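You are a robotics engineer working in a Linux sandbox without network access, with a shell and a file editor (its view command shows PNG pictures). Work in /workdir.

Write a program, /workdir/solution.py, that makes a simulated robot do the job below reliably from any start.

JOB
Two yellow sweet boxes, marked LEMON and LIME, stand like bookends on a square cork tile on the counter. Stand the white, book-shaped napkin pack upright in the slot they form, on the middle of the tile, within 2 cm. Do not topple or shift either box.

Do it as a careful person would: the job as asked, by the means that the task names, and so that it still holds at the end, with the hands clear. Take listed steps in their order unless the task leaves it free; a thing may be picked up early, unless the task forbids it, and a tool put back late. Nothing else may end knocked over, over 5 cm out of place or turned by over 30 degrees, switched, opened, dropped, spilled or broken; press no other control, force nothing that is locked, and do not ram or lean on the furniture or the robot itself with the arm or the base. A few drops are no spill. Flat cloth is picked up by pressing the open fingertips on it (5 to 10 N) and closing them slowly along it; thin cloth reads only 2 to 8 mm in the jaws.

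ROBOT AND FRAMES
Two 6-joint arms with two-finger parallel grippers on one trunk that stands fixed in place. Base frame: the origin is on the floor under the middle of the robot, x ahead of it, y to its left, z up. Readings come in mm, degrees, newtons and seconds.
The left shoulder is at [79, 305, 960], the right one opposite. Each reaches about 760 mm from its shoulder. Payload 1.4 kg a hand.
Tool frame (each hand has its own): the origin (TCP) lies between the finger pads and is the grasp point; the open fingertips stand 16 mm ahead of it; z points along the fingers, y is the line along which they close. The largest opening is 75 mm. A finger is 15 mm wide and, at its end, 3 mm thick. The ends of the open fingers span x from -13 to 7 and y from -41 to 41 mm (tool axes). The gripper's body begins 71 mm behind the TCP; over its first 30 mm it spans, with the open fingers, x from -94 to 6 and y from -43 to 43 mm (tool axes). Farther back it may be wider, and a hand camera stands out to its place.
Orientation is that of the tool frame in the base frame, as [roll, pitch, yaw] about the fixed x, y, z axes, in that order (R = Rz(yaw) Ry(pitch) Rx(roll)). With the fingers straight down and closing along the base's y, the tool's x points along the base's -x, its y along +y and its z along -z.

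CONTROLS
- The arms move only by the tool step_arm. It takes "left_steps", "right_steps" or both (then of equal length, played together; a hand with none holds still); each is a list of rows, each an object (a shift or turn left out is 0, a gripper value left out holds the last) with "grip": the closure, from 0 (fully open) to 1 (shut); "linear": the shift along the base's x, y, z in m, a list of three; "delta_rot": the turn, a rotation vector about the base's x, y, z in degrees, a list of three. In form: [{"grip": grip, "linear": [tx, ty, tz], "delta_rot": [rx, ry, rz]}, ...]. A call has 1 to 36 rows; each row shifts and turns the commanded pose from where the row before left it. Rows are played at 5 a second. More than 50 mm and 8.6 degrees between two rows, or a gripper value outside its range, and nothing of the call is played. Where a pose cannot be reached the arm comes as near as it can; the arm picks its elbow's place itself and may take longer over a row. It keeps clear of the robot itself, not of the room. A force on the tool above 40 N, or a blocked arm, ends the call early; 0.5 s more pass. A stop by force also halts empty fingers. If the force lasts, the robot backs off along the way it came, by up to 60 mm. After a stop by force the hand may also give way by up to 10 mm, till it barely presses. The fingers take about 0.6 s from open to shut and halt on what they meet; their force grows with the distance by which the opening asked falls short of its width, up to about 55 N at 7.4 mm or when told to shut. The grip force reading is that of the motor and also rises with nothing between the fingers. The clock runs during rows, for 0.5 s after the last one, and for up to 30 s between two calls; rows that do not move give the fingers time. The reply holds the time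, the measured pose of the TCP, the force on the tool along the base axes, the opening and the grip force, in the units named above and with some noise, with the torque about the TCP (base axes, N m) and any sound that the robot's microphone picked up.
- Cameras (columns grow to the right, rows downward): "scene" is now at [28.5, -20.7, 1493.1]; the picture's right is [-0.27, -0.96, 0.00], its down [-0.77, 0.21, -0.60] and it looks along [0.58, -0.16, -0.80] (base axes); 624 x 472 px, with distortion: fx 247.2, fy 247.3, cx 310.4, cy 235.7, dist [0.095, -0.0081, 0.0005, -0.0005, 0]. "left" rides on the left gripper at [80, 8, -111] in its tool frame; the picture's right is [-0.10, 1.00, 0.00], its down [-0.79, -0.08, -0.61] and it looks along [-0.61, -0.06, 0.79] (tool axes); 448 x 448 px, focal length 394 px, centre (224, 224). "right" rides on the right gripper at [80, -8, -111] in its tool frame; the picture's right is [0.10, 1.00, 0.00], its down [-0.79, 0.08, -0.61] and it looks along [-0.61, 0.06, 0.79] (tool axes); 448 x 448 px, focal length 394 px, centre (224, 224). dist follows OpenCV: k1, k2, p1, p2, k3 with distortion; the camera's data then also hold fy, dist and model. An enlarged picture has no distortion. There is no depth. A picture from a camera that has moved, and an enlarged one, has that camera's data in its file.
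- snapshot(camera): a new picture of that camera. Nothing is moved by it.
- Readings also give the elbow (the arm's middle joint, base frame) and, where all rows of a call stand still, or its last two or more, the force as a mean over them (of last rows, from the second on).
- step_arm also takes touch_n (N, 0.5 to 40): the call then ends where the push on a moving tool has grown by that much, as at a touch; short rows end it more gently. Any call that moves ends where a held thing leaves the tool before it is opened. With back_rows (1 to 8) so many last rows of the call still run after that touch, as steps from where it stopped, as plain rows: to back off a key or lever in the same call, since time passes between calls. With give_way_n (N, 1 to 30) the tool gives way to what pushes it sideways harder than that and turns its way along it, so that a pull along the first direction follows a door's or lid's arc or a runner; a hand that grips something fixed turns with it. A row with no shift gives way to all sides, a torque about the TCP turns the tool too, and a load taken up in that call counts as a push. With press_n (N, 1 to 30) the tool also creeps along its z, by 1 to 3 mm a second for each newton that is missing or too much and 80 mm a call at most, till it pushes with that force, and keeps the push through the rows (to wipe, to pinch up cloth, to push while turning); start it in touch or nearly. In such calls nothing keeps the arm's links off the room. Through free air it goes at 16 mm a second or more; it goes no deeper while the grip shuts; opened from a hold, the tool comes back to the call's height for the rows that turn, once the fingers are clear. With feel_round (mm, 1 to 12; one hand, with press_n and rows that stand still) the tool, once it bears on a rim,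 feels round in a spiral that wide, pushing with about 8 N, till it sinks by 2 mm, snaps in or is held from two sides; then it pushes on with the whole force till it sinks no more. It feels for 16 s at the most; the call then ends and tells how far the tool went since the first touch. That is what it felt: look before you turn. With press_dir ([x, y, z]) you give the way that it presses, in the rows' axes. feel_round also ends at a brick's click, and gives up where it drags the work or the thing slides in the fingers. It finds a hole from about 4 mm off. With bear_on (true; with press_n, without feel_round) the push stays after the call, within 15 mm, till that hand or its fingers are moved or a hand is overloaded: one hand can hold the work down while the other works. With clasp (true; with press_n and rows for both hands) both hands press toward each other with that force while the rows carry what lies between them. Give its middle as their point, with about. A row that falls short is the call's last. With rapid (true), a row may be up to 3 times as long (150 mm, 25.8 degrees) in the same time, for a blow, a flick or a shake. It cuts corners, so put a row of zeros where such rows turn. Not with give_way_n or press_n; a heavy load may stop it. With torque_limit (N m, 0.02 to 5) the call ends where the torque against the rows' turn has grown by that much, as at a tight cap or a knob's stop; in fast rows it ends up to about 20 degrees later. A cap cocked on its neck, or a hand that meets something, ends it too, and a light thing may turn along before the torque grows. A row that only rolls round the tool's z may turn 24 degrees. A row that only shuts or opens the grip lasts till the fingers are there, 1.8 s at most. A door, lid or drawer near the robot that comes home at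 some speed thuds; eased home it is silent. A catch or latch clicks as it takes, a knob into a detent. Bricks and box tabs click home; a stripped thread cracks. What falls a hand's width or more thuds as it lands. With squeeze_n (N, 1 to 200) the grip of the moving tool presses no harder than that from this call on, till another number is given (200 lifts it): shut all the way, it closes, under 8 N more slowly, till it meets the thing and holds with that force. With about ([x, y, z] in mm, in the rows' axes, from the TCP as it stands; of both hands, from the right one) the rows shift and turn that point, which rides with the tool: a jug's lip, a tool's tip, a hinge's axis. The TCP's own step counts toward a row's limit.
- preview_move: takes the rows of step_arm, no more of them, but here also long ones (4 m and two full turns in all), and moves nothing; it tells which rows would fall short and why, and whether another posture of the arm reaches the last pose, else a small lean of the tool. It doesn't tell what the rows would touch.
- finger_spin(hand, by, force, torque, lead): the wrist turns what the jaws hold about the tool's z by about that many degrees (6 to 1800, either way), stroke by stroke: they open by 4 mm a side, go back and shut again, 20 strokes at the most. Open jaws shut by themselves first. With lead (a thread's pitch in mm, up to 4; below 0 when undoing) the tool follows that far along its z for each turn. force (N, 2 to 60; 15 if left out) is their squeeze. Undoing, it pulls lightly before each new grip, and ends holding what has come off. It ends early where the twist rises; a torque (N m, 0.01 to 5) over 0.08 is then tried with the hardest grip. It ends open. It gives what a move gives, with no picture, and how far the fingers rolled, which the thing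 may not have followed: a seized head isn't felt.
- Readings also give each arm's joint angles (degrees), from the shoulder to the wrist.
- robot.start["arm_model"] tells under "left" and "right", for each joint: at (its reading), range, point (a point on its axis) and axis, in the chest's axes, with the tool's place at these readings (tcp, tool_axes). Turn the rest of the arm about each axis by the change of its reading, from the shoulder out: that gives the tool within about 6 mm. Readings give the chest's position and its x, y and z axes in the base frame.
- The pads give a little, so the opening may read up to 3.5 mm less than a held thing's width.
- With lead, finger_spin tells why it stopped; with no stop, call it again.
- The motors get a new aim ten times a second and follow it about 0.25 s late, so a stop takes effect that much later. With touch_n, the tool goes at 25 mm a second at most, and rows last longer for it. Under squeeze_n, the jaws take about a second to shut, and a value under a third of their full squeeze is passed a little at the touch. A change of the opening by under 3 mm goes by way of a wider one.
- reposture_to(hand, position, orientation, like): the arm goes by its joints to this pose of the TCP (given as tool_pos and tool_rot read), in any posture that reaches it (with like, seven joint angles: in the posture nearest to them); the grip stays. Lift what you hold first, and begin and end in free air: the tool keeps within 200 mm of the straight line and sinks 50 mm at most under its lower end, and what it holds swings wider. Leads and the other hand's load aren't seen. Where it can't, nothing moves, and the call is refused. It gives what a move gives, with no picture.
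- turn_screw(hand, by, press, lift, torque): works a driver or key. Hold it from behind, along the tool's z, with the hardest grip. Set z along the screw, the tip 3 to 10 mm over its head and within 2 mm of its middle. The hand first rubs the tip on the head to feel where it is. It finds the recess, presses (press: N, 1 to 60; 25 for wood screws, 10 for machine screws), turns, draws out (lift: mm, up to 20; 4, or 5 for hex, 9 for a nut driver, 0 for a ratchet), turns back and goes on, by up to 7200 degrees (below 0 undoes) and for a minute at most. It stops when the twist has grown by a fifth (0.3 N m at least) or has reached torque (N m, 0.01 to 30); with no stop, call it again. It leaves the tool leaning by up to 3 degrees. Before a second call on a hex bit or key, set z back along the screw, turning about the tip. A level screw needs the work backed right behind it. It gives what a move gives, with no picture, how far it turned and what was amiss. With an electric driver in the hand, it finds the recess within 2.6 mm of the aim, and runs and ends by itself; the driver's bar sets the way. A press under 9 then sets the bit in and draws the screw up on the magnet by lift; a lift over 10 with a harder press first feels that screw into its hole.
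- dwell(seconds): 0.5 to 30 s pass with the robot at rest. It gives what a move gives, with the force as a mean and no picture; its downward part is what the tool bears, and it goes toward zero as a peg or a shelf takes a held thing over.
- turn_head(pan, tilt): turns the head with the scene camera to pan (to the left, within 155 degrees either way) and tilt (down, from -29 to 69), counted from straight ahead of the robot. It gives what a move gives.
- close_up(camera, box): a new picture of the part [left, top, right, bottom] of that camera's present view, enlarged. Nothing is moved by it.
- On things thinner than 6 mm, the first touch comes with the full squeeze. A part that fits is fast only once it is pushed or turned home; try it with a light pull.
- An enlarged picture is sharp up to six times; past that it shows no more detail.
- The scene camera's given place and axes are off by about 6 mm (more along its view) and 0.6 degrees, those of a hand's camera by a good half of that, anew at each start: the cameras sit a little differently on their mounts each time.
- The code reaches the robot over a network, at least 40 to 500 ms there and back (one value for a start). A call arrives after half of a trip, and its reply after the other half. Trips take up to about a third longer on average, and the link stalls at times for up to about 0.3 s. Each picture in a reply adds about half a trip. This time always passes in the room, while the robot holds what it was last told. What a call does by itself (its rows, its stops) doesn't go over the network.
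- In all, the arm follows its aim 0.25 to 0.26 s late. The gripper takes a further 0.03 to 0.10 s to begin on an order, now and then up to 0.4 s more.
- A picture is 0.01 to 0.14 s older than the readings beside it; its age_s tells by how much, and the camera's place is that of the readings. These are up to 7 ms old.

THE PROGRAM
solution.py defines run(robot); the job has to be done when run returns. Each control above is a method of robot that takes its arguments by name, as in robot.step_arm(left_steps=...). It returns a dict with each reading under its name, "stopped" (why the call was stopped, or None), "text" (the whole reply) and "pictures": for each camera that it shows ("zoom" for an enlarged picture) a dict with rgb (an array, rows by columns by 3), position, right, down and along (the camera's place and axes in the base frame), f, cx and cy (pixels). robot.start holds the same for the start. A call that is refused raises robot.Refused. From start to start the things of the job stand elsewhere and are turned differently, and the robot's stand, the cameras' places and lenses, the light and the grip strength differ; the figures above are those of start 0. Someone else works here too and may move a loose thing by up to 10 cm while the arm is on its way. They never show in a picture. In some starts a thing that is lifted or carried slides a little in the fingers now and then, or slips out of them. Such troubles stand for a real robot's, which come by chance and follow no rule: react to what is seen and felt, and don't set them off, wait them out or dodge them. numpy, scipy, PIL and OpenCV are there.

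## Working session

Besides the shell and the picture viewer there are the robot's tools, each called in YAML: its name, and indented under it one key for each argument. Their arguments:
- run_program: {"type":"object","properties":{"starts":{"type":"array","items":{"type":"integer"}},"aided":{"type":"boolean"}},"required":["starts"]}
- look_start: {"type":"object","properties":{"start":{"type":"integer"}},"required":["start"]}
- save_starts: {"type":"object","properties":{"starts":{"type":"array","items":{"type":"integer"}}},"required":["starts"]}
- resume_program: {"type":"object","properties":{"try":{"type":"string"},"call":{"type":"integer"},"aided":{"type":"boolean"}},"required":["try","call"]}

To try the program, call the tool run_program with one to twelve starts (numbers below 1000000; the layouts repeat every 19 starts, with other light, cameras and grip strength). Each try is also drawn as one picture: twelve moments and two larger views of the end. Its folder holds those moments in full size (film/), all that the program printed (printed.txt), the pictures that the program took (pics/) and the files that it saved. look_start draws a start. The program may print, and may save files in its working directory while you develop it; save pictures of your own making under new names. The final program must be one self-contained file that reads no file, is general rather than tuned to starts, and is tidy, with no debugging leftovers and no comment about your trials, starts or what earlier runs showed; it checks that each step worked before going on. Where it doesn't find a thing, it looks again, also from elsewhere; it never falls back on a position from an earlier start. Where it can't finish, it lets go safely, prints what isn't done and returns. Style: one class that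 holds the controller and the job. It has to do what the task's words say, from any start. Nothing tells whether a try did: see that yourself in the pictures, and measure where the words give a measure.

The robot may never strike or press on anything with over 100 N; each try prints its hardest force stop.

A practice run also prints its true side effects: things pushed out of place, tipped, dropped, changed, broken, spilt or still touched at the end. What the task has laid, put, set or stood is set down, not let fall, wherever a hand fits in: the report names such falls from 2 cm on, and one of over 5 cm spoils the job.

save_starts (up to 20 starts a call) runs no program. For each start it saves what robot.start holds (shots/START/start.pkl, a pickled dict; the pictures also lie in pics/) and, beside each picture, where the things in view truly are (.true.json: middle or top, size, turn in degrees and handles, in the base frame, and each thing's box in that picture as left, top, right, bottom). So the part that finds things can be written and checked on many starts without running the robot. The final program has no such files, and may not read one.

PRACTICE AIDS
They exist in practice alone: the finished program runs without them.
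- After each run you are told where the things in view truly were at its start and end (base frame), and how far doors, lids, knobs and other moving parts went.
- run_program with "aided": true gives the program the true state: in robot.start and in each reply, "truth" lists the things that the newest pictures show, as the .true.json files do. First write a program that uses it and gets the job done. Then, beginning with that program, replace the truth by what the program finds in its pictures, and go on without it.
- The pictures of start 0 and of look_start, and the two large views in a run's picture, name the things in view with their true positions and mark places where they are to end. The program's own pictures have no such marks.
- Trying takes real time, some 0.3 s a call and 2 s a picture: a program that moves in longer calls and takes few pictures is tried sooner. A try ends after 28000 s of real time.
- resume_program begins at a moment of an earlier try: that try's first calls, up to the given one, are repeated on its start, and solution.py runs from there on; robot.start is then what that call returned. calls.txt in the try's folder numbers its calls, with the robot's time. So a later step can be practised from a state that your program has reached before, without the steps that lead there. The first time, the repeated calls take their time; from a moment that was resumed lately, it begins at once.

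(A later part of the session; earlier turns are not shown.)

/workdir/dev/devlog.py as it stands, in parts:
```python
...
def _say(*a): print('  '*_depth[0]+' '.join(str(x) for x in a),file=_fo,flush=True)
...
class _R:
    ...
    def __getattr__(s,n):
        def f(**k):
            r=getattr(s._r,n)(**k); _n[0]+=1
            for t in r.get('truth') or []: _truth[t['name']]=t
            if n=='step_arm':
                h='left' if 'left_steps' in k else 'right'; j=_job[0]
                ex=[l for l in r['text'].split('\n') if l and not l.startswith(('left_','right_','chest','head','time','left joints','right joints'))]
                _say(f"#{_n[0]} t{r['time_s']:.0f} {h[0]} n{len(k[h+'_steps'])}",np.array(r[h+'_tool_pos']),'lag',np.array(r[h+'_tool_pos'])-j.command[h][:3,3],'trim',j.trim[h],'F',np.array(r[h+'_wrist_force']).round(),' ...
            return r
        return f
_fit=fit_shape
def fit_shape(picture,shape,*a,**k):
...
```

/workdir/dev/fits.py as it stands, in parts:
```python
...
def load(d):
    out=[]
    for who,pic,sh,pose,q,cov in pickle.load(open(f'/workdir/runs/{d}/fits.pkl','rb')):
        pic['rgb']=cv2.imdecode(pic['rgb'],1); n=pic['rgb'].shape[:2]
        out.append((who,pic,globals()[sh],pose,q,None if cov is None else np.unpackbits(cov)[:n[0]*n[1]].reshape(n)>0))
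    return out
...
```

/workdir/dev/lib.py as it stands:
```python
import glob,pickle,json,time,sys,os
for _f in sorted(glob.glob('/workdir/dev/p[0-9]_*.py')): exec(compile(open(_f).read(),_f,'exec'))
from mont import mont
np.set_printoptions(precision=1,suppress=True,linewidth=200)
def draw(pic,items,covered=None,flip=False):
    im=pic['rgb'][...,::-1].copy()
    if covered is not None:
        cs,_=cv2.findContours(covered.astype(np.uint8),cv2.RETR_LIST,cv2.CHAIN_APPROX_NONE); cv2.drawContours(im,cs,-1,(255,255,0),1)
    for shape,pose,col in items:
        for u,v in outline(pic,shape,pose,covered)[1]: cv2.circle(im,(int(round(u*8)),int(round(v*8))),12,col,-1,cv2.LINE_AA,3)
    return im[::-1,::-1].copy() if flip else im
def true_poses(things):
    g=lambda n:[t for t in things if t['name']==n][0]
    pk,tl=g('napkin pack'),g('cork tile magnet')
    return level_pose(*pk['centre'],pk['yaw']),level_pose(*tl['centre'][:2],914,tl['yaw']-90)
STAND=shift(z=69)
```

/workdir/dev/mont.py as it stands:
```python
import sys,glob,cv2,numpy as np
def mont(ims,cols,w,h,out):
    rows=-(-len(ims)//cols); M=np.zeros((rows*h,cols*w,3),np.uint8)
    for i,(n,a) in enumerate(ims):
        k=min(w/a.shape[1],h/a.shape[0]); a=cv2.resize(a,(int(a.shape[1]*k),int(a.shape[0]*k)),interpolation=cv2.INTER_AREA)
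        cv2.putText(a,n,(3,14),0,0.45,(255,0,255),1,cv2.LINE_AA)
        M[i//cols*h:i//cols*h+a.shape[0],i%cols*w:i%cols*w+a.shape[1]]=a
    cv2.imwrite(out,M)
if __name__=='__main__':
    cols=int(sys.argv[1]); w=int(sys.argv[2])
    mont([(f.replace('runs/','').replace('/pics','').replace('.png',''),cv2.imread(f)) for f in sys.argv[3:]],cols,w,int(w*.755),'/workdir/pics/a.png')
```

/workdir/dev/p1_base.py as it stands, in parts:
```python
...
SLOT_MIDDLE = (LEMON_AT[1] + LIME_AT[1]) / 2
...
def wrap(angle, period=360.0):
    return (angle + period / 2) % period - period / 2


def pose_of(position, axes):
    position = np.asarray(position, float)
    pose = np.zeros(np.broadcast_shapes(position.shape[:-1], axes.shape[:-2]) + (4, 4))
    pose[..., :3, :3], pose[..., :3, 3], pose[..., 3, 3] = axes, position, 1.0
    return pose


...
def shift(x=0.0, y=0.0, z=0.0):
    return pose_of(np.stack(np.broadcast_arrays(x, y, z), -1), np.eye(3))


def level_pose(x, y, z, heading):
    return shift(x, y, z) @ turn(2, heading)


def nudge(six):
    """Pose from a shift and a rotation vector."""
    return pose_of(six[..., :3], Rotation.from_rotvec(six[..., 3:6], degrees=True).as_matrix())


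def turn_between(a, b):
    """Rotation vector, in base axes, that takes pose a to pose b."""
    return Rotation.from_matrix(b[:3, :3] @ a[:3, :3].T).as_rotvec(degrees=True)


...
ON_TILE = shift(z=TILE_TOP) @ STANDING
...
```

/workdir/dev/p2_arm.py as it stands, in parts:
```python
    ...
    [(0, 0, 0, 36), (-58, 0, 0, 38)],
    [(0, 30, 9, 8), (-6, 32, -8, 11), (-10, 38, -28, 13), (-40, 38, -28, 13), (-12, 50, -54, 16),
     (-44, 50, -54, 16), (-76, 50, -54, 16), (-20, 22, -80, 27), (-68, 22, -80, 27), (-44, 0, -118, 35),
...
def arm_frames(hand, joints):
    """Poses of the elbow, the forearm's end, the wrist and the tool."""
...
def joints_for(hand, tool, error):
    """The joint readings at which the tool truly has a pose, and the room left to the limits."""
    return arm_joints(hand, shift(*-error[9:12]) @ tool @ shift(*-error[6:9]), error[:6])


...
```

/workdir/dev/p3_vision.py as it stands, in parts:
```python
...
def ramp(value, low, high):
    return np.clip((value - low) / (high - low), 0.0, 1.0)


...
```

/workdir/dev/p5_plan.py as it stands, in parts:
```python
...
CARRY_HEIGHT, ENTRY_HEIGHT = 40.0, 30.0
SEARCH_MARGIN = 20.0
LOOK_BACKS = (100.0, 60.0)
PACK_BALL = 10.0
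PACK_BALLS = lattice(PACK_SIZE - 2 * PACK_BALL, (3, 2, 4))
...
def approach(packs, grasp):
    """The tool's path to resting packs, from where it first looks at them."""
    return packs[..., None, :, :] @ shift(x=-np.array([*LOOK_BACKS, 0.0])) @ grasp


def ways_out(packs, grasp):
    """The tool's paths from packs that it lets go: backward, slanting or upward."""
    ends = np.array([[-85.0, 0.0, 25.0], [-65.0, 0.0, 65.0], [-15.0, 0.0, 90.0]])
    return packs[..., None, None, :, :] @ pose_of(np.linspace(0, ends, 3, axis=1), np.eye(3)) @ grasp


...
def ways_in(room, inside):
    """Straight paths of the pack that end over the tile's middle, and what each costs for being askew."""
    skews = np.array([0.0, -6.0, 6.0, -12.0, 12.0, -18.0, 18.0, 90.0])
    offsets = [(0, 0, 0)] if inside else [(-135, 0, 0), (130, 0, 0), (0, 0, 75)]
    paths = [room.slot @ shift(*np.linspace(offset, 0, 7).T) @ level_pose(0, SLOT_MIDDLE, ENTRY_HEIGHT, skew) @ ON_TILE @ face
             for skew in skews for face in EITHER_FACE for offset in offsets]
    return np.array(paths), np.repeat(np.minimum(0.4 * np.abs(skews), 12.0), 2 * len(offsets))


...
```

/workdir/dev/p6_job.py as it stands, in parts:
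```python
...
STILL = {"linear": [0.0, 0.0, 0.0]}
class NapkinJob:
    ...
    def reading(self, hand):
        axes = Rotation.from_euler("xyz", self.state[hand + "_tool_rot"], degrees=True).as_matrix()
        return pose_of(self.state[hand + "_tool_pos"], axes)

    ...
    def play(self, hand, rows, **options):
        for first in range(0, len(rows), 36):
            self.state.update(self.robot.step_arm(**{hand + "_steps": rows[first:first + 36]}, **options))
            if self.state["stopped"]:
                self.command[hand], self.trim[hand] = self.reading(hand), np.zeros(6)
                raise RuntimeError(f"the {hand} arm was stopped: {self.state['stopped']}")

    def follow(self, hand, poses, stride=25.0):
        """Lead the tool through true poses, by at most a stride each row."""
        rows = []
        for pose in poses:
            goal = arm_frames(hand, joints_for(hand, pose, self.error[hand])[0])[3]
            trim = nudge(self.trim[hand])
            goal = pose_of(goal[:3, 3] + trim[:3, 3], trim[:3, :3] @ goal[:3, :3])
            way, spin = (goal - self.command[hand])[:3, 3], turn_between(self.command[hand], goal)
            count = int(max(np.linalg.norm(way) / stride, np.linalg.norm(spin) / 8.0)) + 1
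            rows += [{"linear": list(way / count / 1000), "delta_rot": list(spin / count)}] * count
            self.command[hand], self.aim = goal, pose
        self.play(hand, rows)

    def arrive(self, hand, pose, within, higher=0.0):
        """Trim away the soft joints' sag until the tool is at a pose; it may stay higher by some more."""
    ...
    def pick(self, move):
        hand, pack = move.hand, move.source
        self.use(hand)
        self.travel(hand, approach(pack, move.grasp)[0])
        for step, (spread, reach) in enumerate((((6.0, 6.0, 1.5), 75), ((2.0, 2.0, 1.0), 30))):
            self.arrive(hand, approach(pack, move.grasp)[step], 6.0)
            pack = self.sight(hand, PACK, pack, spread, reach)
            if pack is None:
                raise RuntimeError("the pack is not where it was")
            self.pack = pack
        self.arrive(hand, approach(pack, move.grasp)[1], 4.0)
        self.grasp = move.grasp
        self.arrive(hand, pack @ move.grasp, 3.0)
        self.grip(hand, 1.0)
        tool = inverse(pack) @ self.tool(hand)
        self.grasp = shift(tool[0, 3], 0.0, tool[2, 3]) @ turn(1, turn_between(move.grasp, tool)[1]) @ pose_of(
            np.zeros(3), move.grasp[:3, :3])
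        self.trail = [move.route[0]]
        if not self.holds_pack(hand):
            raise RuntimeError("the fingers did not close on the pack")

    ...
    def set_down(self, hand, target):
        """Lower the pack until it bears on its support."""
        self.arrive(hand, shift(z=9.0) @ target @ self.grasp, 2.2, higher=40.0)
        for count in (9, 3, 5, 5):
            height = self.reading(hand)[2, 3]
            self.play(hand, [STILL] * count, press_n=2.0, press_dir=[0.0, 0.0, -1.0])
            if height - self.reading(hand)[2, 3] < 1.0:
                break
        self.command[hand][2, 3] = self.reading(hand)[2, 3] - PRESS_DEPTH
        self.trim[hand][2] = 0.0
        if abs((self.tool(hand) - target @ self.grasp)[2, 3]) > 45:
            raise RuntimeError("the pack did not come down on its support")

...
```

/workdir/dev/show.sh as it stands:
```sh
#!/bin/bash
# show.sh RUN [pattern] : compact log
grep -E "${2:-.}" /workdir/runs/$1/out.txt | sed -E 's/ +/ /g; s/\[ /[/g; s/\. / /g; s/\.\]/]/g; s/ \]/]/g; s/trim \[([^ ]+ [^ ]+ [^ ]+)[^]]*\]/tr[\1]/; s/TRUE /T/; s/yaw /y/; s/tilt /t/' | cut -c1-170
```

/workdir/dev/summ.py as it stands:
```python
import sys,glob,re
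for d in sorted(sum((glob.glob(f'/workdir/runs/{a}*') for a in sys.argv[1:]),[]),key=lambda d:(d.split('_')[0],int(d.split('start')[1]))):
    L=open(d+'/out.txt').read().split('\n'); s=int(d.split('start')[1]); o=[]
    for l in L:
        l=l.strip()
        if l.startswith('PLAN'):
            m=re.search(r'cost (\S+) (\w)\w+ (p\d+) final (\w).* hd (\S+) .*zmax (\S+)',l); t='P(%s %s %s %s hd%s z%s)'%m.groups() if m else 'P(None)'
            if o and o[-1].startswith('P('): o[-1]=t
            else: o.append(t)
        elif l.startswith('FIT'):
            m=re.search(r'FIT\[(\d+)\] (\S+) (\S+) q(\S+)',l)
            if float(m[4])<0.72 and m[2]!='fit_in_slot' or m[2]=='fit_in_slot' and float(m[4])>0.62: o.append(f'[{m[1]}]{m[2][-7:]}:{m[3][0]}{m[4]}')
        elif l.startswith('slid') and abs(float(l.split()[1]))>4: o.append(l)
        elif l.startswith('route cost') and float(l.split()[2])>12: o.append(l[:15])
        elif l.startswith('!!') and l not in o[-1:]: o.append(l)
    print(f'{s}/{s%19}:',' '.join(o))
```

View /workdir/pics/a.png

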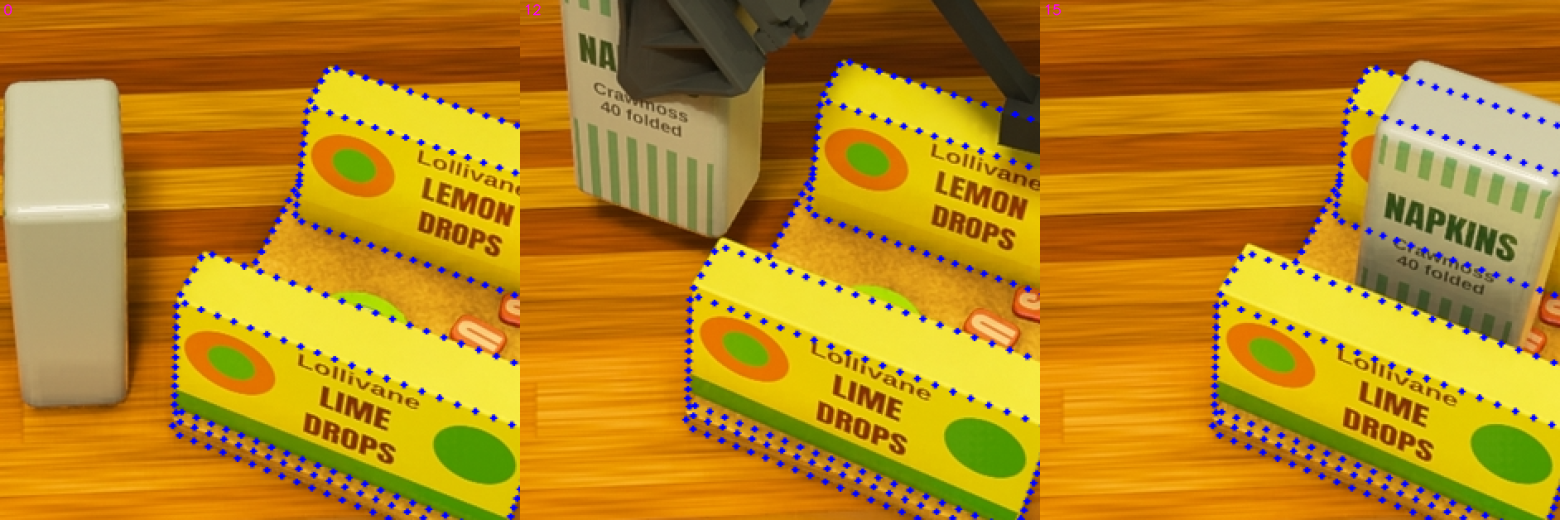

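```bash
cd /workdir; for s in 107 104; do echo == $s; dev/show.sh 009_start$s | grep -E 'PLAN' | head -1; dev/show.sh 009_start$s | sed -n '/^PICK/,/WITHDRAW/p' | grep -v 'slid 0' | cut -c1-150; done
```

```text
== 107
PLAN slot [672.3 -184.8] 74 edge 348.32047931564466 pack [547.7 80.7 983] -180 cost 32.1 right p70 final True to [674.7 -185.5 999] hd -16 via [637.3 -315.2 1029] zmax 46
PICK
 route cost 2.5 len 246
 #13 t24 r n8 [441.6 76.6 1007] lag [-0.5 -4.2 -0.4] tr[0 0 0] F [-4 -7 -1] w 75.5 T[542 82 983] y-180.0 t0 
 FIT[5] sight PACK q0.88 n54 [-0.2 -0.7 0.4 -1 0.7 2.6 1.8 -0 0.3 -9.2 -2.6 -0.8 -2.4 -1.2 0.1]
 #15 t25 r n3 [475.8 77.1 1007.5] lag [-2.5 -2.5 0.9] tr[0 0 0] F [-4 -6 -1] w 75.5 T[542 82 983] y-180.0 t0 
 FIT[6] sight PACK q0.91 n52 [-0.1 -0.6 0.3 -1 0.7 2.6 1.5 -0 0.2 -9.7 -3 -0.7 0.4 -0.6 0]
 #17 t26 r n1 [476.2 77.2 1008] lag [-3.5 -1 1.1] tr[0 0 0] F [-3 -3 -1] w 75.5 T[542 82 983] y-180.0 t0 
 #18 t28 r n5 [537.8 79 1011.7] lag [-1.7 0.8 5.6] tr[0 0 0] F [-8 -9 -2] w 75.5 T[542 82 983] y-180.0 t0 
 #19 t29 r n1 [538.9 78.1 1006.9] lag [-2.1 0.7 5.8] tr[1.5 -0.7 -5] F [-7 -10 -2] w 75.5 T[542 82 983] y-180.0 t0 
 #20 t31 r n2 [539.4 78.6 1006.8] lag [-1.6 1.2 5.7] tr[1.5 -0.7 -5] F [-2 -2 1] w 47.4 T[543 82 983] y-180.0 t0 
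 believed [545.6 79.2 983] grasp [-15.1 0 27.7] T[543 82 983] y-180.0 t0
CARRY
 #21 t32 r n2 [539.7 78.3 1037] lag [-3.4 -1.1 -4.7] tr[1.5 -0.7 -5] F [-10 -11 -5] w 47.4 T[542 82 1008] y-180.0 t2 
 #22 t32 r n1 [541.3 80.3 1042.3] lag [-3.4 -0.7 -8.3] tr[3.2 0.9 3.9] F [-1 -2 -4] w 47.4 T[543 84 1013] y-180.0 t1 
 slid -0.5
 FIT[7] check_grasp PACK q0.88 n46 [-0.3 0.4 0 0 0.6 -0.1]
 believed [547 80.6 1018.3] grasp [-15.1 0 27.7] T[543 84 1013] y-180.0 t1
CARRY
 #24 t35 r n10 [492.4 -44.2 1039.8] lag [-1.5 2.2 -11.6] tr[3.2 0.9 3.9] F [3 4 0] w 47.4 T[495 -41 1012] y177.0 t2 
 #25 t36 r n1 [490.2 -46.2 1046.2] lag [-2.2 3 -12.1] tr[1.7 -1.9 10.8] F [4 3 2] w 47.4 T[494 -43 1019] y178.0 t0 
 FIT[8] check_grasp PACK q0.88 n46 [0.3 0.2 0.8 -0.1 0.9 -0.1]
 #27 t39 r n8 [468.9 -171.3 1047.5] lag [-2.5 1.1 -10.7] tr[1.7 -1.9 10.8] F [4 2 1] w 47.4 T[473 -170 1022] y174.0 t1 
 FIT[9] check_grasp PACK q0.88 n46 [0.2 -0 0.7 -0.1 0.9 -0]
 #29 t40 r n4 [487.7 -265.4 1046.9] lag [-2.9 0.1 -10.3] tr[1.7 -1.9 10.8] F [3 1 -2] w 47.4 T[492 -264 1015] y169.0 t2 
 slid 7.0
 FIT[10] check_grasp PACK q0.87 n44 [-0.4 0.4 0.6 -0.2 1.6 -0]
 #31 t42 r n1 [486.5 -265.4 1046.7] lag [-4.2 0.1 -17.5] tr[1.7 -1.9 10.8] F [-0 -0 -4] w 47.4 T[490 -265 1015] y169.0 t2 
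 FIT[11] check_grasp PACK q0.87 n44 [-0.3 0.2 0.7 -0.3 1.6 -0]
 #33 t44 r n5 [542.4 -310.5 1055.4] lag [-7.7 1.9 -10.6] tr[1.7 -1.9 10.8] F [-6 0 -3] w 47.4 T[546 -310 1024] y167.0 t2 
 slid -2.0
 FIT[12] check_grasp PACK q0.85 n44 [-0.4 0.4 -1.4 -0.2 1.6 0]
 #35 t46 r n5 [627.8 -309.8 1061.9] lag [-5.1 3 -8] tr[1.7 -1.9 10.8] F [-10 -2 -5] w 47.4 T[632 -310 1030] y165.0 t2 
 slid -1.0
 FIT[13] check_grasp PACK q0.87 n44 [-0.2 0.6 0.2 -0.2 1.5 -0]
 believed [633.7 -313.4 1031.7] grasp [-15.1 -0 34.7] T[633 -310 1030] y165.0 t2
CHECK_SLOT
 FIT[14] sight SLOT q0.71 n14 [-0.1 -0.6 0.4 -1 0.6 2.7 1.4 -0.1 0.1 -9.5 -2.8 -1 0 -0 0]
#38 t47 r n1 [628.6 -310.1 1064.1] lag [-4.6 3 -7] tr[1.7 -1.9 10.8] F [-6 0 -3] w 47.4 T[633 -310 1032] y165.0 t2 
CARRY
 #39 t49 r n5 [647.8 -249 1064.5] lag [-3.9 -0.7 -6.5] tr[1.7 -1.9 10.8] F [-8 -2 -4] w 47.4 T[653 -251 1032] y164.0 t2 
 FIT[15] check_grasp PACK q0.87 n44 [-0.3 0.4 0.6 -0.2 1.5 -0]
 #41 t51 r n5 [666.8 -184.7 1064.4] lag [-3.5 -1.2 -6.5] tr[1.7 -1.9 10.8] F [-8 -4 -5] w 47.4 T[672 -187 1026] y164.0 t2 
 slid 5.0
 FIT[16] check_grasp PACK q0.88 n42 [-0.1 0.3 0.3 -0.1 1.3 -0.1]
 #43 t52 r n1 [666.9 -184.7 1070.7] lag [-3.4 -1.2 -5.2] tr[1.7 -1.9 10.8] F [-8 -2 -4] w 47.4 T[672 -187 1032] y164.0 t2 
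 FIT[17] check_grasp PACK q0.87 n42 [-0 0.6 0.4 -0.1 1.4 -0.1]
 believed [673.1 -188 1034.6] grasp [-15.1 -0 39.7] T[672 -187 1032] y164.0 t2
SET_DOWN
 #45 t53 r n2 [666.8 -184.4 1049.4] lag [-3.4 -0.9 -5.6] tr[1.7 -1.9 10.8] F [5 1 2] w 47.4 T[672 -187 1010] y164.0 t2 
 #46 t54 r n1 [667.9 -182.3 1047.2] lag [-3.9 -1.4 -7.8] tr[3.3 0.6 10.8] F [-10 -4 -5] w 47.4 T[673 -185 1008] y164.0 t1 
 #47 t56 r n9 [671.5 -180.9 1037.8] lag [-0.3 0 -17.2] tr[3.3 0.6 10.8] F [3 1 2] w 47.4 T[678 -183 999] y163.0 t1 
 #48 t58 r n3 [673.1 -181.1 1037.9] lag [1.3 -0.2 -17.1] tr[3.3 0.6 10.8] F [5 2 4] w 47.4 T[680 -183 1000] y163.0 t2 
 believed [680.9 -184.8 1002.5] grasp [-15.1 -0 39.7] T[680 -183 1000] y163.0 t2
LET_GO
 #49 t59 r n2 [671.9 -180.6 1033.1] lag [0.1 0.3 -0.8] tr[3.3 0.6 0] F [1 -1 0] w 75.1 T[682 -182 999] y164.0 t0 
 #50 t61 r n9 [614.8 -160.7 1088.7] lag [4 1.1 -7.8] tr[3.3 0.6 0] F [6 2 1] w 75.1 T[682 -182 999] y164.0 t0 
WITHDRAW
== 104
PLAN slot [575.7 -168.6] 51 edge 449.6844813110349 pack [518.7 108.8 983] 0 cost 20.4 right p70 final True to [577.6 -170.2 999] hd 51 via [659.3 -69 1029] zmax 77
PICK
 route cost 2.3 len 177
 #13 t31 r n6 [398.1 118.4 1022] lag [-0.5 -3.2 1.9] tr[0 0 0] F [-0 -2 0] w 75.0 T[517 112 983] y-180.0 t0 
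 FIT[5] sight PACK q0.82 n56 [-0 1.4 -0.5 3.4 -0.8 -0.8 0.8 0.2 -2.8 9 -6.9 0.8 -1.5 -1 0]
 #15 t33 r n3 [433.8 120 1028.2] lag [-3.9 -1.5 2.3] tr[0 0 0] F [-5 -9 -2] w 75.0 T[517 112 983] y-180.0 t0 
 FIT[6] sight PACK q0.88 n50 [0.2 1.4 -0.6 3.3 -0.8 -1.2 -0.1 0.4 -2.6 7.7 -7.7 1.4 1.5 -1.4 0.2]
 #17 t34 r n1 [438.4 118.3 1027.6] lag [-3.1 -0.9 4.2] tr[0 0 0] F [-0 -0 0] w 75.0 T[517 112 983] y-180.0 t0 
 #18 t35 r n1 [440.5 119.3 1022] lag [-3.7 -0.6 2.5] tr[2.7 0.7 -3.9] F [-3 -3 0] w 75.0 T[517 112 983] y-180.0 t0 
 #19 t37 r n5 [502.3 119.9 1027.6] lag [-2.4 -0 6.1] tr[2.7 0.7 -3.9] F [-3 -2 0] w 75.0 T[517 112 983] y-180.0 t0 
 #20 t39 r n2 [502.7 119.8 1027.4] lag [-2 -0.1 5.9] tr[2.7 0.7 -3.9] F [-1 -1 1] w 47.4 T[517 114 983] y-180.0 t0 
 believed [518.7 107.1 983] grasp [-14.2 0 29] T[517 114 983] y-180.0 t0
CARRY
 #21 t40 r n2 [501.6 121.4 1060.4] lag [-3.6 -0.6 -3.1] tr[2.7 0.7 -3.9] F [1 -1 -1] w 47.4 T[517 114 1016] y-180.0 t1 
 slid -3.0
 FIT[7] check_grasp PACK q0.87 n46 [0.2 0.7 0.4 0.1 0.9 -0.1]
 believed [517.5 108.5 1016] grasp [-14.2 0 29] T[517 114 1016] y-180.0 t1
CARRY
 #23 t42 r n5 [549.7 40.1 1059] lag [-2.5 0.7 -18.9] tr[2.7 0.7 -3.9] F [3 4 0] w 47.4 T[563 37 1003] y-156.0 t3 
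 #24 t43 r n1 [549.7 38.6 1073.8] lag [-2.9 0.1 -24.3] tr[3.1 -0.1 16.3] F [6 4 1] w 47.4 T[564 38 1018] y-156.0 t2 
 #25 t44 r n1 [549.4 38.2 1078.1] lag [-3.1 -0.5 -27.1] tr[3.1 0.1 23.4] F [4 2 -2] w 47.4 T[564 37 1022] y-155.0 t1 
 slid 4.0
 FIT[8] check_grasp PACK q0.81 n44 [0.3 0.8 0.7 -0.3 0.6 -0]
 #27 t46 r n5 [603.8 -15.4 1123.3] lag [-2.6 -0.6 -7.9] tr[3.1 0.1 23.4] F [1 1 0] w 47.4 T[617 -9 1069] y-129.0 t1 
 slid 4.0
 FIT[9] check_grasp PACK q0.84 n44 [-0.2 1.4 0.3 -0.2 0.6 -0.1]
 #29 t48 r n1 [603.2 -15.2 1125] lag [-3.1 -0.3 -10.2] tr[3.1 0.1 23.4] F [-6 -1 -6] w 47.4 T[616 -9 1071] y-129.0 t1 
 slid -0.5
 FIT[10] check_grasp PACK q0.83 n44 [-0.5 1.3 0.1 -0.2 0.6 -0.1]
 #31 t50 r n4 [647.8 -69 1102.6] lag [-1.5 0.5 -1.5] tr[3.1 0.1 23.4] F [1 1 2] w 47.4 T[661 -61 1050] y-129.0 t1 
 #32 t51 r n1 [646.6 -70.7 1091] lag [-0.7 -0.4 -2.7] tr[1 -0.6 13] F [5 2 1] w 47.4 T[658 -64 1038] y-129.0 t1 
 FIT[11] check_grasp PACK q0.84 n44 [0 2 0.2 -0.1 0.6 -0.2]
 believed [660 -69.8 1039.3] grasp [-14.2 -0 33] T[658 -64 1038] y-129.0 t1
CHECK_SLOT
 FIT[12] sight SLOT q0.00 n0 [0.1 1.5 -0.8 3.4 -0.8 -1.2 -0.5 0.5 -2.2 6.4 -7.5 1.5 -0 -0 -0.1]
 FIT[13] fit_on_counter SLOT q0.84 n262 [576.9 -169.2 51.1 -1.9 -1 0.3]
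CARRY
 #36 t54 r n5 [607.2 -119 1075.2] lag [1 2 -16.8] tr[1 -0.6 13] F [8 1 -1] w 47.4 T[617 -112 1022] y-130.0 t3 
 slid -1.0
 FIT[14] check_grasp PACK q0.82 n44 [-1.6 1 -0.6 -0.4 1.3 0]
 #38 t56 r n5 [564.4 -170.5 1076.4] lag [-0.9 1.2 -13.8] tr[1 -0.6 13] F [8 -0 3] w 47.4 T[575 -163 1025] y-130.0 t2 
 slid -0.5
 FIT[15] check_grasp PACK q0.81 n44 [-0.2 1.1 0.4 0 0.2 -0.1]
 believed [576.7 -169.4 1028.1] grasp [-14.2 -0 33] T[575 -163 1025] y-130.0 t2
SET_DOWN
 #40 t58 r n2 [564.7 -170.6 1060.9] lag [-0.9 1.1 -8.3] tr[1 -0.6 13] F [4 0 1] w 47.4 T[576 -163 1011] y-130.0 t2 
 #41 t60 r n9 [565.4 -170.2 1048.6] lag [-0.2 1.5 -20.6] tr[1 -0.6 13] F [2 1 2] w 47.4 T[578 -162 999] y-129.0 t1 
 #42 t62 r n3 [565.9 -169.6 1048.7] lag [0.3 2.1 -20.5] tr[1 -0.6 13] F [2 -0 3] w 47.4 T[579 -162 999] y-129.0 t2 
 believed [580.3 -168.1 1000.7] grasp [-14.2 -0 33] T[579 -162 999] y-129.0 t2
LET_GO
 #43 t63 r n2 [564.7 -169.7 1043.9] lag [-0.9 2 -0.8] tr[1 -0.6 0] F [2 -1 1] w 75.1 T[581 -161 999] y-129.0 t0 
 #44 t66 r n9 [553.3 -181.6 1119.7] lag [0.1 1.7 -13.2] tr[1 -0.6 0] F [5 -0 -0] w 75.1 T[581 -161 999] y-129.0 t0 
 #45 t67 r n1 [552 -183 1136.9] lag [-0.2 1.4 -8] tr[0 -1.6 12] F [-2 2 -3] w 75.1 T[581 -161 999] y-129.0 t0 
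WITHDRAW
```

```bash
cd /workdir; cat > dev/sd.py <<'E'
import sys,glob,re,json,numpy as np
np.set_printoptions(precision=1,suppress=True,linewidth=220)
def vec(s): return np.array([float(x) for x in s.split()])
def row(l):
    m=re.search(r'#\d+ t\d+ (\w) n\d+ \[(.*?)\] lag \[(.*?)\] trim \[(.*?)\].*TRUE \[(.*?)\] yaw (\S+) tilt (\S+)',l)
    return m and (m[1],vec(m[2]),vec(m[3]),vec(m[4]),vec(m[5]),float(m[6]),m[7])
for d in sorted(sum((glob.glob(f'/workdir/runs/{a}*') for a in sys.argv[1:]),[])):
    L=[l.strip() for l in open(d+'/out.txt')]; s=int(d.split('start')[1])
    T=json.load(open(f'/workdir/shots/{s%19}/pics/000_scene.true.json')); T=T['things'] if isinstance(T,dict) else T
    tile=np.array([t for t in T if t['name'].startswith('cork')][0]['centre'][:2])
    for i,l in enumerate(L):
        if l.startswith('PLAN') and 'cost' in l: m=re.search(r'slot \[(.*?)\].* (p\d+) final (\w+) to \[(.*?)\] hd (\S+)',l); plan=m
        if l=='SET_DOWN':
            j=next(k for k in range(i,len(L)) if L[k]=='LET_GO'); R=[row(x) for x in L[i:j] if row(x)]; k=[n for n,x in enumerate([x for x in L[i:j] if row(x)]) if ' n9 ' in x][0]
            b,a,r=R[k-1],R[-1],row(L[j+1]); bel=vec(re.search(r'believed \[(.*?)\]',L[j-1])[1]); tg=vec(plan[4])
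            if np.hypot(*(r[4]-tg)[:2])>30: continue
            h=np.radians(float(plan[5])); M=np.array([[np.cos(h),np.sin(h)],[-np.sin(h),np.cos(h)]])
            f=lambda v:M@v[:2]
            print(s,b[0],plan[2],plan[3][0],'hd',plan[5],'trim',f(b[3]),f(b[3][3:]),'lag',f(b[2]),'->',f(a[2]),'| pack-target',f(b[4]-tg),f(a[4]-tg),f(r[4]-tg),'t',b[6],a[6],'bel',f(bel-tg),*(['slot err',f(vec(plan[1])-tile)] if plan[3]=='True' else []))
E
python dev/sd.py 006 008 009 | sed -E 's/ +/ /g; s/\[ /[/g; s/\. / /g; s/\.\]/]/g; s/ \]/]/g'
```

```text
Traceback (most recent call last):
  File "/workdir/dev/sd.py", line 14, in <module>
    j=next(k for k in range(i,len(L)) if L[k]=='LET_GO'); R=[row(x) for x in L[i:j] if row(x)]; k=[n for n,x in enumerate([x for x in L[i:j] if row(x)]) if ' n9 ' in x][0]
                                                                                                  ~~~~~~~~~~~~~~~~~~~~~~~~~~~~~~~~~~~~~~~~~~~~~~~~~~~~~~~~~~~~~~~~~~~~~~^^^
IndexError: list index out of range
```

```bash
cd /workdir; python dev/sd.py 009 | sed -E 's/ +/ /g; s/\[ /[/g; s/\. / /g; s/\.\]/]/g; s/ \]/]/g'
```

```text
100 r p50 T hd 62 trim [0.7 -1] [-1.5 -2.1] lag [-0.3 1.1] -> [0.4 1.2] | pack-target [-5.6 -1.5] [-4.2 -1.9] [-2.8 -2.3] t 0 1 bel [2 -0.2] slot err [0.8 -1.9]
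101 l p50 F hd 30 trim [2.7 -0.7] [-1.2 -1.5] lag [-1.4 1.2] -> [-0.7 1.3] | pack-target [-3 -17.9] [-2.2 -18.4] [-1.8 -19.7] t 0 1 bel [2.4 0.2]
101 r p60 T hd 50 trim [3.7 -2.2] [-0.5 -2.5] lag [-4.1 1.9] -> [-0.8 -0] | pack-target [-10.8 -16.1] [-7.4 -18.5] [-4.6 -18.8] t 1 3 bel [4.2 -2.6] slot err [7.5 13.2]
103 l p75 T hd -55 trim [3.4 0.9] [0.7 -1.1] lag [-2.1 0.4] -> [2 2] | pack-target [1.9 11.4] [7.2 13.8] [8.9 16.2] t 3 1 bel [6.4 3.3] slot err [-2.8 -4.7]
103 l p80 T hd -55 trim [1.4 1.7] [2.1 -3.6] lag [-0.8 -2.9] -> [-0 -2.7] | pack-target [-0.7 6] [2.7 7.3] [4.1 7.5] t 1 2 bel [4.4 0.3] slot err [-2.2 -4]
104 r p70 T hd 51 trim [0.2 -1.2] [-0.6 -1.4] lag [0.3 1.4] -> [1.8 1.1] | pack-target [4.6 5.8] [7.3 4.1] [9.3 3.1] t 2 2 bel [3.3 -0.8] slot err [-1.2 -5.8]
106 r p55 T hd -19 trim [1.9 1.3] [1.5 -1.7] lag [-1.1 -1.7] -> [1.7 -0.9] | pack-target [-10.7 2.3] [-7 3.6] [-5.7 6.2] t 1 2 bel [4.4 1] slot err [6.8 0.1]
107 r p70 T hd -16 trim [3 1.5] [1.1 -1.6] lag [-3.4 -2.4] -> [1.3 0.2] | pack-target [-1.8 0] [4.4 3.9] [6.1 5.4] t 1 2 bel [5.8 2.4] slot err [2 -2.3]
113 l p65 T hd -45 trim [4.9 0.1] [-0.1 -1.9] lag [-5.4 -1.5] -> [0.9 -1.9] | pack-target [6.5 0] [15 0] [14.3 -0.7] t 3 0 bel [7.3 -2.1] slot err [-7.8 -2.5]
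95 l p60 T hd -40 trim [1.1 2.4] [-0.4 -2.9] lag [0 -1.4] -> [1.3 -1.5] | pack-target [-8.6 4.3] [-4.3 3.9] [-1.5 3.7] t 0 3 bel [4.7 0.4] slot err [6.4 -2.3]
```

```bash
cd /workdir/dev; cat > /tmp/c.py <<'E'
import sys; sys.path.insert(0,'/workdir/dev')
from lib import *
ims=[]
for d in ('009_start107','008_start15'):
    fs=sorted(glob.glob(f'/workdir/runs/{d}/film/*.png'))
    for f in (fs[-4],fs[-1]): ims.append((f[14:],cv2.imread(f)))
mont(ims,2,700,530,'/workdir/pics/a.png')
for s in (12,15):
    T=json.load(open(f'/workdir/shots/{s}/pics/000_scene.true.json')); T=T['things'] if isinstance(T,dict) else T
    print([(t['name'],t['centre'],t.get('yaw')) for t in T if 'key' not in t['name'] or t['name'].startswith('start')])
E
python /tmp/c.py
```

```text
[('napkin pack', [542.0, 82.0, 983.0], -180.0), ('cork tile magnet', [671.0, -182.0, 922.0], 164.0), ('sweet box', [731.0, -208.0, 965.0], 74.0), ('sweet box', [613.0, -165.0, 965.0], 74.0), ('door release button', [474.0, -396.0, 956.0], None), ('microwave', [659.0, -569.0, 1049.0], -180.0), ('top kitchen chest drawer', [594.0, 154.0, 784.0], None)]
[('napkin pack', [495.0, 8.0, 983.0], -180.0), ('cork tile magnet', [668.0, -344.0, 922.0], -8.0), ('sweet box', [605.0, -327.0, 965.0], -98.0), ('sweet box', [727.0, -352.0, 965.0], -98.0), ('top kitchen chest drawer', [594.0, 104.0, 784.0], None), ('corner cupboard door', [404.0, -497.0, 512.0], None), ('second kitchen chest drawer', [594.0, 104.0, 640.0], None), ('microwave', [659.0, -619.0, 1049.0], -180.0)]
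```

View /workdir/pics/a.png

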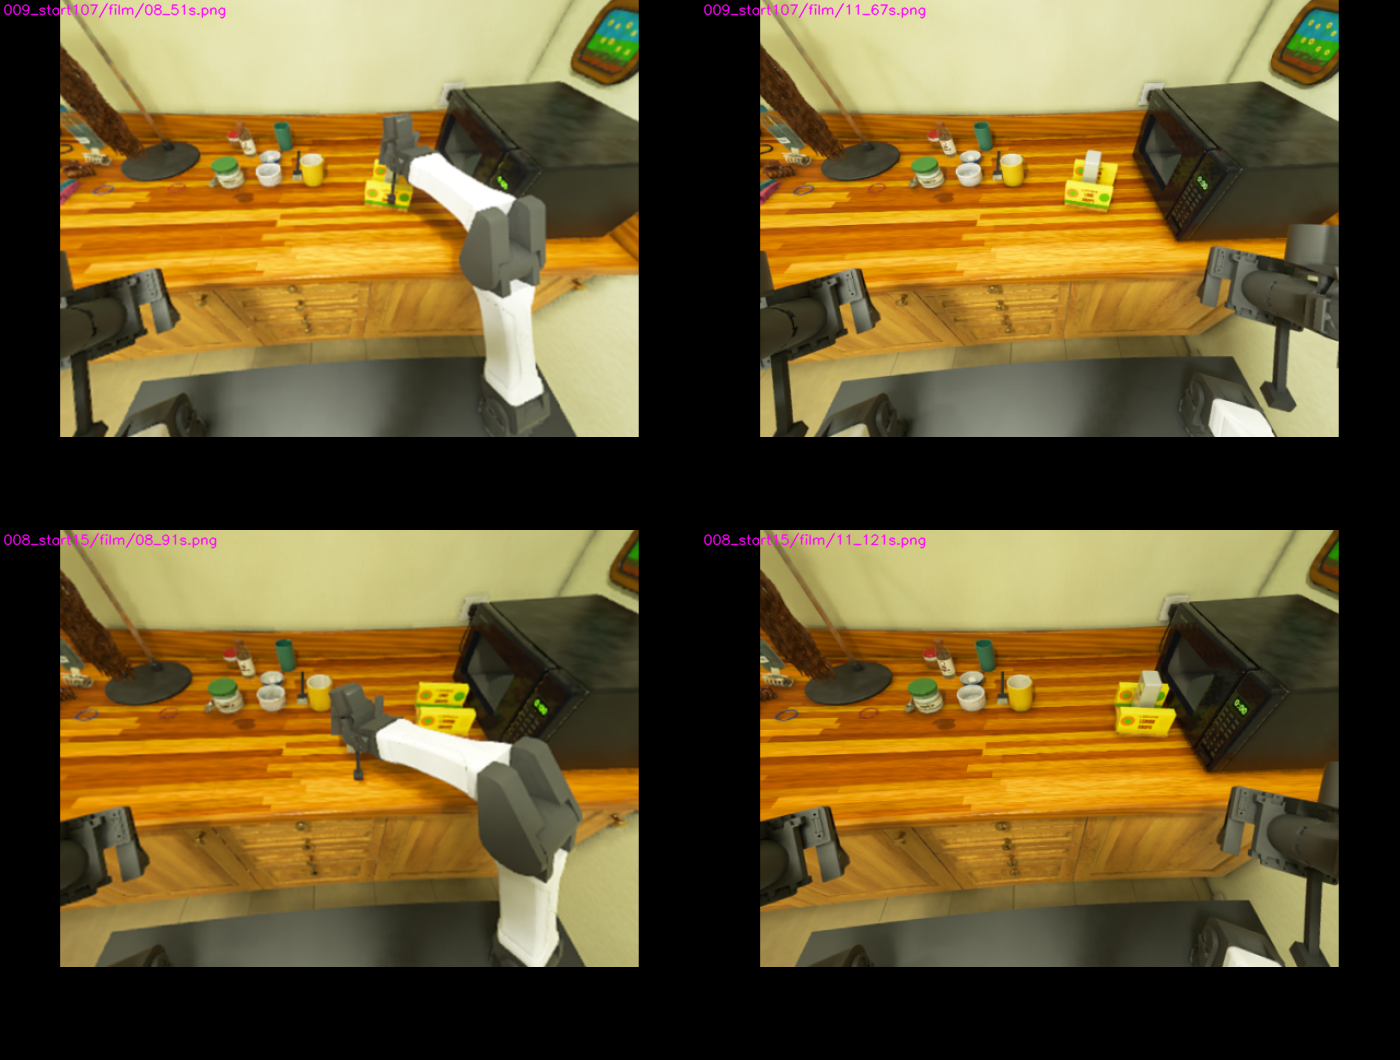

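```bash
cd /workdir/dev; python - <<'E'
import re
def sub(f,a,b):
    s=open(f).read(); assert s.count(a)==1,(f,a,s.count(a)); open(f,'w').write(s.replace(a,b))
sub('p2_arm.py','[(0, 30, 9, 8), (-6, 32, -8, 11),','[(0, 35, 9, 8), (-5, 35, -8, 11),')
sub('p5_plan.py','LOOK_BACKS = (100.0, 60.0)\n','APPROACH = shift(x=np.linspace(-100.0, 0.0, 6), z=np.array([18.0, 18.0, 18.0, 18.0, 12.0, 0.0]))\n')
sub('p5_plan.py','shift(x=-np.array([*LOOK_BACKS, 0.0])) @ grasp','APPROACH @ grasp')
sub('p5_plan.py','np.linspace(0, ends, 3, axis=1)','np.linspace(0, ends, 5, axis=1)')
sub('p5_plan.py','''    paths = [room.slot @ shift(*np.linspace(offset, 0, 7).T) @ level_pose(0, SLOT_MIDDLE, ENTRY_HEIGHT, skew) @ ON_TILE @ face
             for skew in skews for face in EITHER_FACE for offset in offsets]
''','''    ends = level_pose(0.0, SLOT_MIDDLE * ramp(np.abs(skews), 0.0, 24.0), ENTRY_HEIGHT, skews) @ ON_TILE
    paths = [room.slot @ shift(*np.linspace(offset, 0, 9).T) @ end @ face
             for end in ends for face in EITHER_FACE for offset in offsets]
''')
sub('p6_job.py','''    def follow(self, hand, poses, stride=25.0):
        """Lead the tool through true poses, by at most a stride each row."""
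        rows = []
        for pose in poses:
            goal = arm_frames(hand, joints_for(hand, pose, self.error[hand])[0])[3]
            trim = nudge(self.trim[hand])
            goal = pose_of(goal[:3, 3] + trim[:3, 3], trim[:3, :3] @ goal[:3, :3])
            way, spin = (goal - self.command[hand])[:3, 3], turn_between(self.command[hand], goal)
            count = int(max(np.linalg.norm(way) / stride, np.linalg.norm(spin) / 8.0)) + 1
            rows += [{"linear": list(way / count / 1000), "delta_rot": list(spin / count)}] * count
            self.command[hand], self.aim = goal, pose
        self.play(hand, rows)
''','''    def rows_to(self, hand, pose, stride=25.0):
        """The rows that take the command on to a true pose, by at most a stride each."""
        goal = arm_frames(hand, joints_for(hand, pose, self.error[hand])[0])[3]
        trim = nudge(self.trim[hand])
        goal = pose_of(goal[:3, 3] + trim[:3, 3], trim[:3, :3] @ goal[:3, :3])
        way, spin = (goal - self.command[hand])[:3, 3], turn_between(self.command[hand], goal)
        count = int(max(np.linalg.norm(way) / stride, np.linalg.norm(spin) / 8.0)) + 1
        self.command[hand], self.aim = goal, pose
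        return [{"linear": list(way / count / 1000), "delta_rot": list(spin / count)}] * count

    def follow(self, hand, poses, stride=25.0):
        self.play(hand, [row for pose in poses for row in self.rows_to(hand, pose, stride)])
''')
sub('p6_job.py','''        for step, (spread, reach) in enumerate((((6.0, 6.0, 1.5), 75), ((2.0, 2.0, 1.0), 30))):
''','''        for step, spread, reach in ((0, (6.0, 6.0, 1.5), 75), (2, (2.0, 2.0, 1.0), 30)):
''')
sub('p6_job.py','''        self.arrive(hand, approach(pack, move.grasp)[1], 4.0)
        self.grasp = move.grasp
''','''        self.arrive(hand, approach(pack, move.grasp)[2], 4.0)
        self.grasp = move.grasp
        self.follow(hand, approach(pack, move.grasp)[3:], 14.0)
''')
sub('p6_job.py','''        self.arrive(hand, shift(z=9.0) @ target @ self.grasp, 2.2, higher=40.0)
        for count in (9, 3, 5, 5):
            height = self.reading(hand)[2, 3]
            self.play(hand, [STILL] * count, press_n=2.0, press_dir=[0.0, 0.0, -1.0])
''','''        self.arrive(hand, shift(z=9.0) @ target @ self.grasp, 2.2, higher=40.0)
        # Once the joints are rid of the load, their trim would push the pack aside.
        self.trim[hand] *= np.eye(6)[2]
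        for rows in (self.rows_to(hand, self.aim) + [STILL] * 8, [STILL] * 3, [STILL] * 5, [STILL] * 5):
            height = self.reading(hand)[2, 3]
            self.play(hand, rows, press_n=2.0, press_dir=[0.0, 0.0, -1.0])
''')
sub('devlog.py',"            for t in r.get('truth') or []: _truth[t['name']]=t\n","""            for t in r.get('truth') or []:
                nm=t['name']
                if nm=='sweet box':
                    bx=[x for x in _truth if x.startswith('box')]; near=[x for x in bx if np.linalg.norm(np.subtract(_truth[x]['centre'],t['centre']))<55]
                    nm=near[0] if near else f'box{len(bx)}'
                o=_truth.get(nm); _truth[nm]=t
                if o and 'centre' in t and (o['centre']!=t['centre'] or wrap((o.get('yaw') or 0)-(t.get('yaw') or 0))) and (nm!='napkin pack' or _job[0].grasp is None and np.abs(np.subtract(o['centre'],t['centre'])).max()>2): _say('MOVED',nm,o['centre'],o.get('yaw'),'->',t['centre'],t.get('yaw'),'at',_n[0])
""")
sub('summ.py',"        elif l.startswith('!!')","        elif l.startswith('MOVED'): o.append(l.replace('.0','').replace(', ',','))\n        elif l.startswith('!!')")
E
python t_plan.py; python mock.py
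```

```text
0  15.7 l p75 FINAL hd -40 skew 0 near room 52 zmax 46 xmin 15 3.9s
1  18.7 r p75 FINAL hd -28 skew 0 far room 23 zmax 46 xmin 224 6.4s
2  22.0 l p50 stage [507.  40. 983.] hd 0 room 44 zmax 40 xmin 160 6.3s |  13.2 r p55 FINAL hd -8 skew 0 far room 55 zmax 46 xmin 160 3.7s
3  24.3 r p65 FINAL hd 57 skew -6 far room 28 zmax 64 xmin 209 6.9s
4  17.0 r p60 FINAL hd 35 skew -6 near room 40 zmax 46 xmin 78 3.8s
5  15.8 r p60 FINAL hd 62 skew 0 far room 43 zmax 51 xmin 111 3.5s
6  21.9 l p50 stage [537. 160. 983.] hd 15 room 51 zmax 40 xmin 184 6.0s |  14.2 r p75 FINAL hd 50 skew 0 near room 52 zmax 46 xmin 49 3.5s
7  23.7 l p50 stage [477. 160. 983.] hd 15 room 56 zmax 40 xmin 130 5.9s |  15.9 r p65 FINAL hd 28 skew 0 far room 51 zmax 63 xmin 130 5.2s
8  12.3 l p80 FINAL hd -55 skew 0 near room 22 zmax 46 xmin 215 3.7s
9  27.5 r p65 FINAL hd 51 skew 0 far room 46 zmax 69 xmin 70 5.9s
10  22.2 l p50 stage [527. 200. 983.] hd 30 room 47 zmax 40 xmin 93 5.9s |  14.4 r p75 FINAL hd 60 skew 0 near room 38 zmax 46 xmin 45 3.4s
11  13.6 r p55 FINAL hd -19 skew 0 far room 56 zmax 46 xmin 95 3.6s
12  30.0 r p70 FINAL hd -16 skew 90 near room 35 zmax 46 xmin 116 3.7s
13  11.2 r p65 FINAL hd -25 skew 0 near room 46 zmax 46 xmin 42 3.4s
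14  24.1 l p45 stage [487. 160. 983.] hd 15 room 49 zmax 40 xmin 163 6.0s |  16.3 r p65 FINAL hd 20 skew 0 far room 38 zmax 75 xmin 190 6.0s
15  31.3 r p65 FINAL hd -8 skew -90 far room 45 zmax 46 xmin 148 3.9s
16  10.7 l p75 FINAL hd -52 skew 0 near room 45 zmax 46 xmin 73 3.4s
17  21.1 l p55 stage [547. 160. 983.] hd 30 room 40 zmax 40 xmin 100 4.3s |  13.0 r p75 FINAL hd 7 skew 0 near room 69 zmax 46 xmin 42 3.4s
18  19.6 l p75 FINAL hd -45 skew 0 near room 42 zmax 46 xmin -1 6.7s
2 |  22.0 l p50 stage [507.  40. 983.] hd 0 room 44 zmax 40 xmin 160 | Looking again: the pack is not where it was. |  21.9 l p50 stage [507.  40. 983.] hd 0 room 44 zmax 40 xmin 160 | Looking again: the pack has slid too far in the fingers. |  21.9 l p50 stage [507.  40. 983.] hd 0 room 44 zmax 40 xmin 160 |  13.2 r p55 FINAL hd -8 skew 0 far room 55 zmax 46 xmin 160 | Done: the pack stands 0 mm from the middle of the tile. | 82 | [ 11.  74. 124.  16.]
4 |  17.0 r p60 FINAL hd 35 skew -6 near room 40 zmax 46 xmin 78 | Looking again: the right arm was stopped: force. |  21.9 r p65 FINAL hd 35 skew -6 near room 49 zmax 46 xmin 151 | Done: the pack stands 1 mm from the middle of the tile. | 67 | [12. 49. 26. 19.]
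15 |  31.3 r p65 FINAL hd -8 skew -90 far room 45 zmax 46 xmin 148 | Done: the pack stands 2 mm from the middle of the tile. | 38 | [30. 49. 44. 19.]
```

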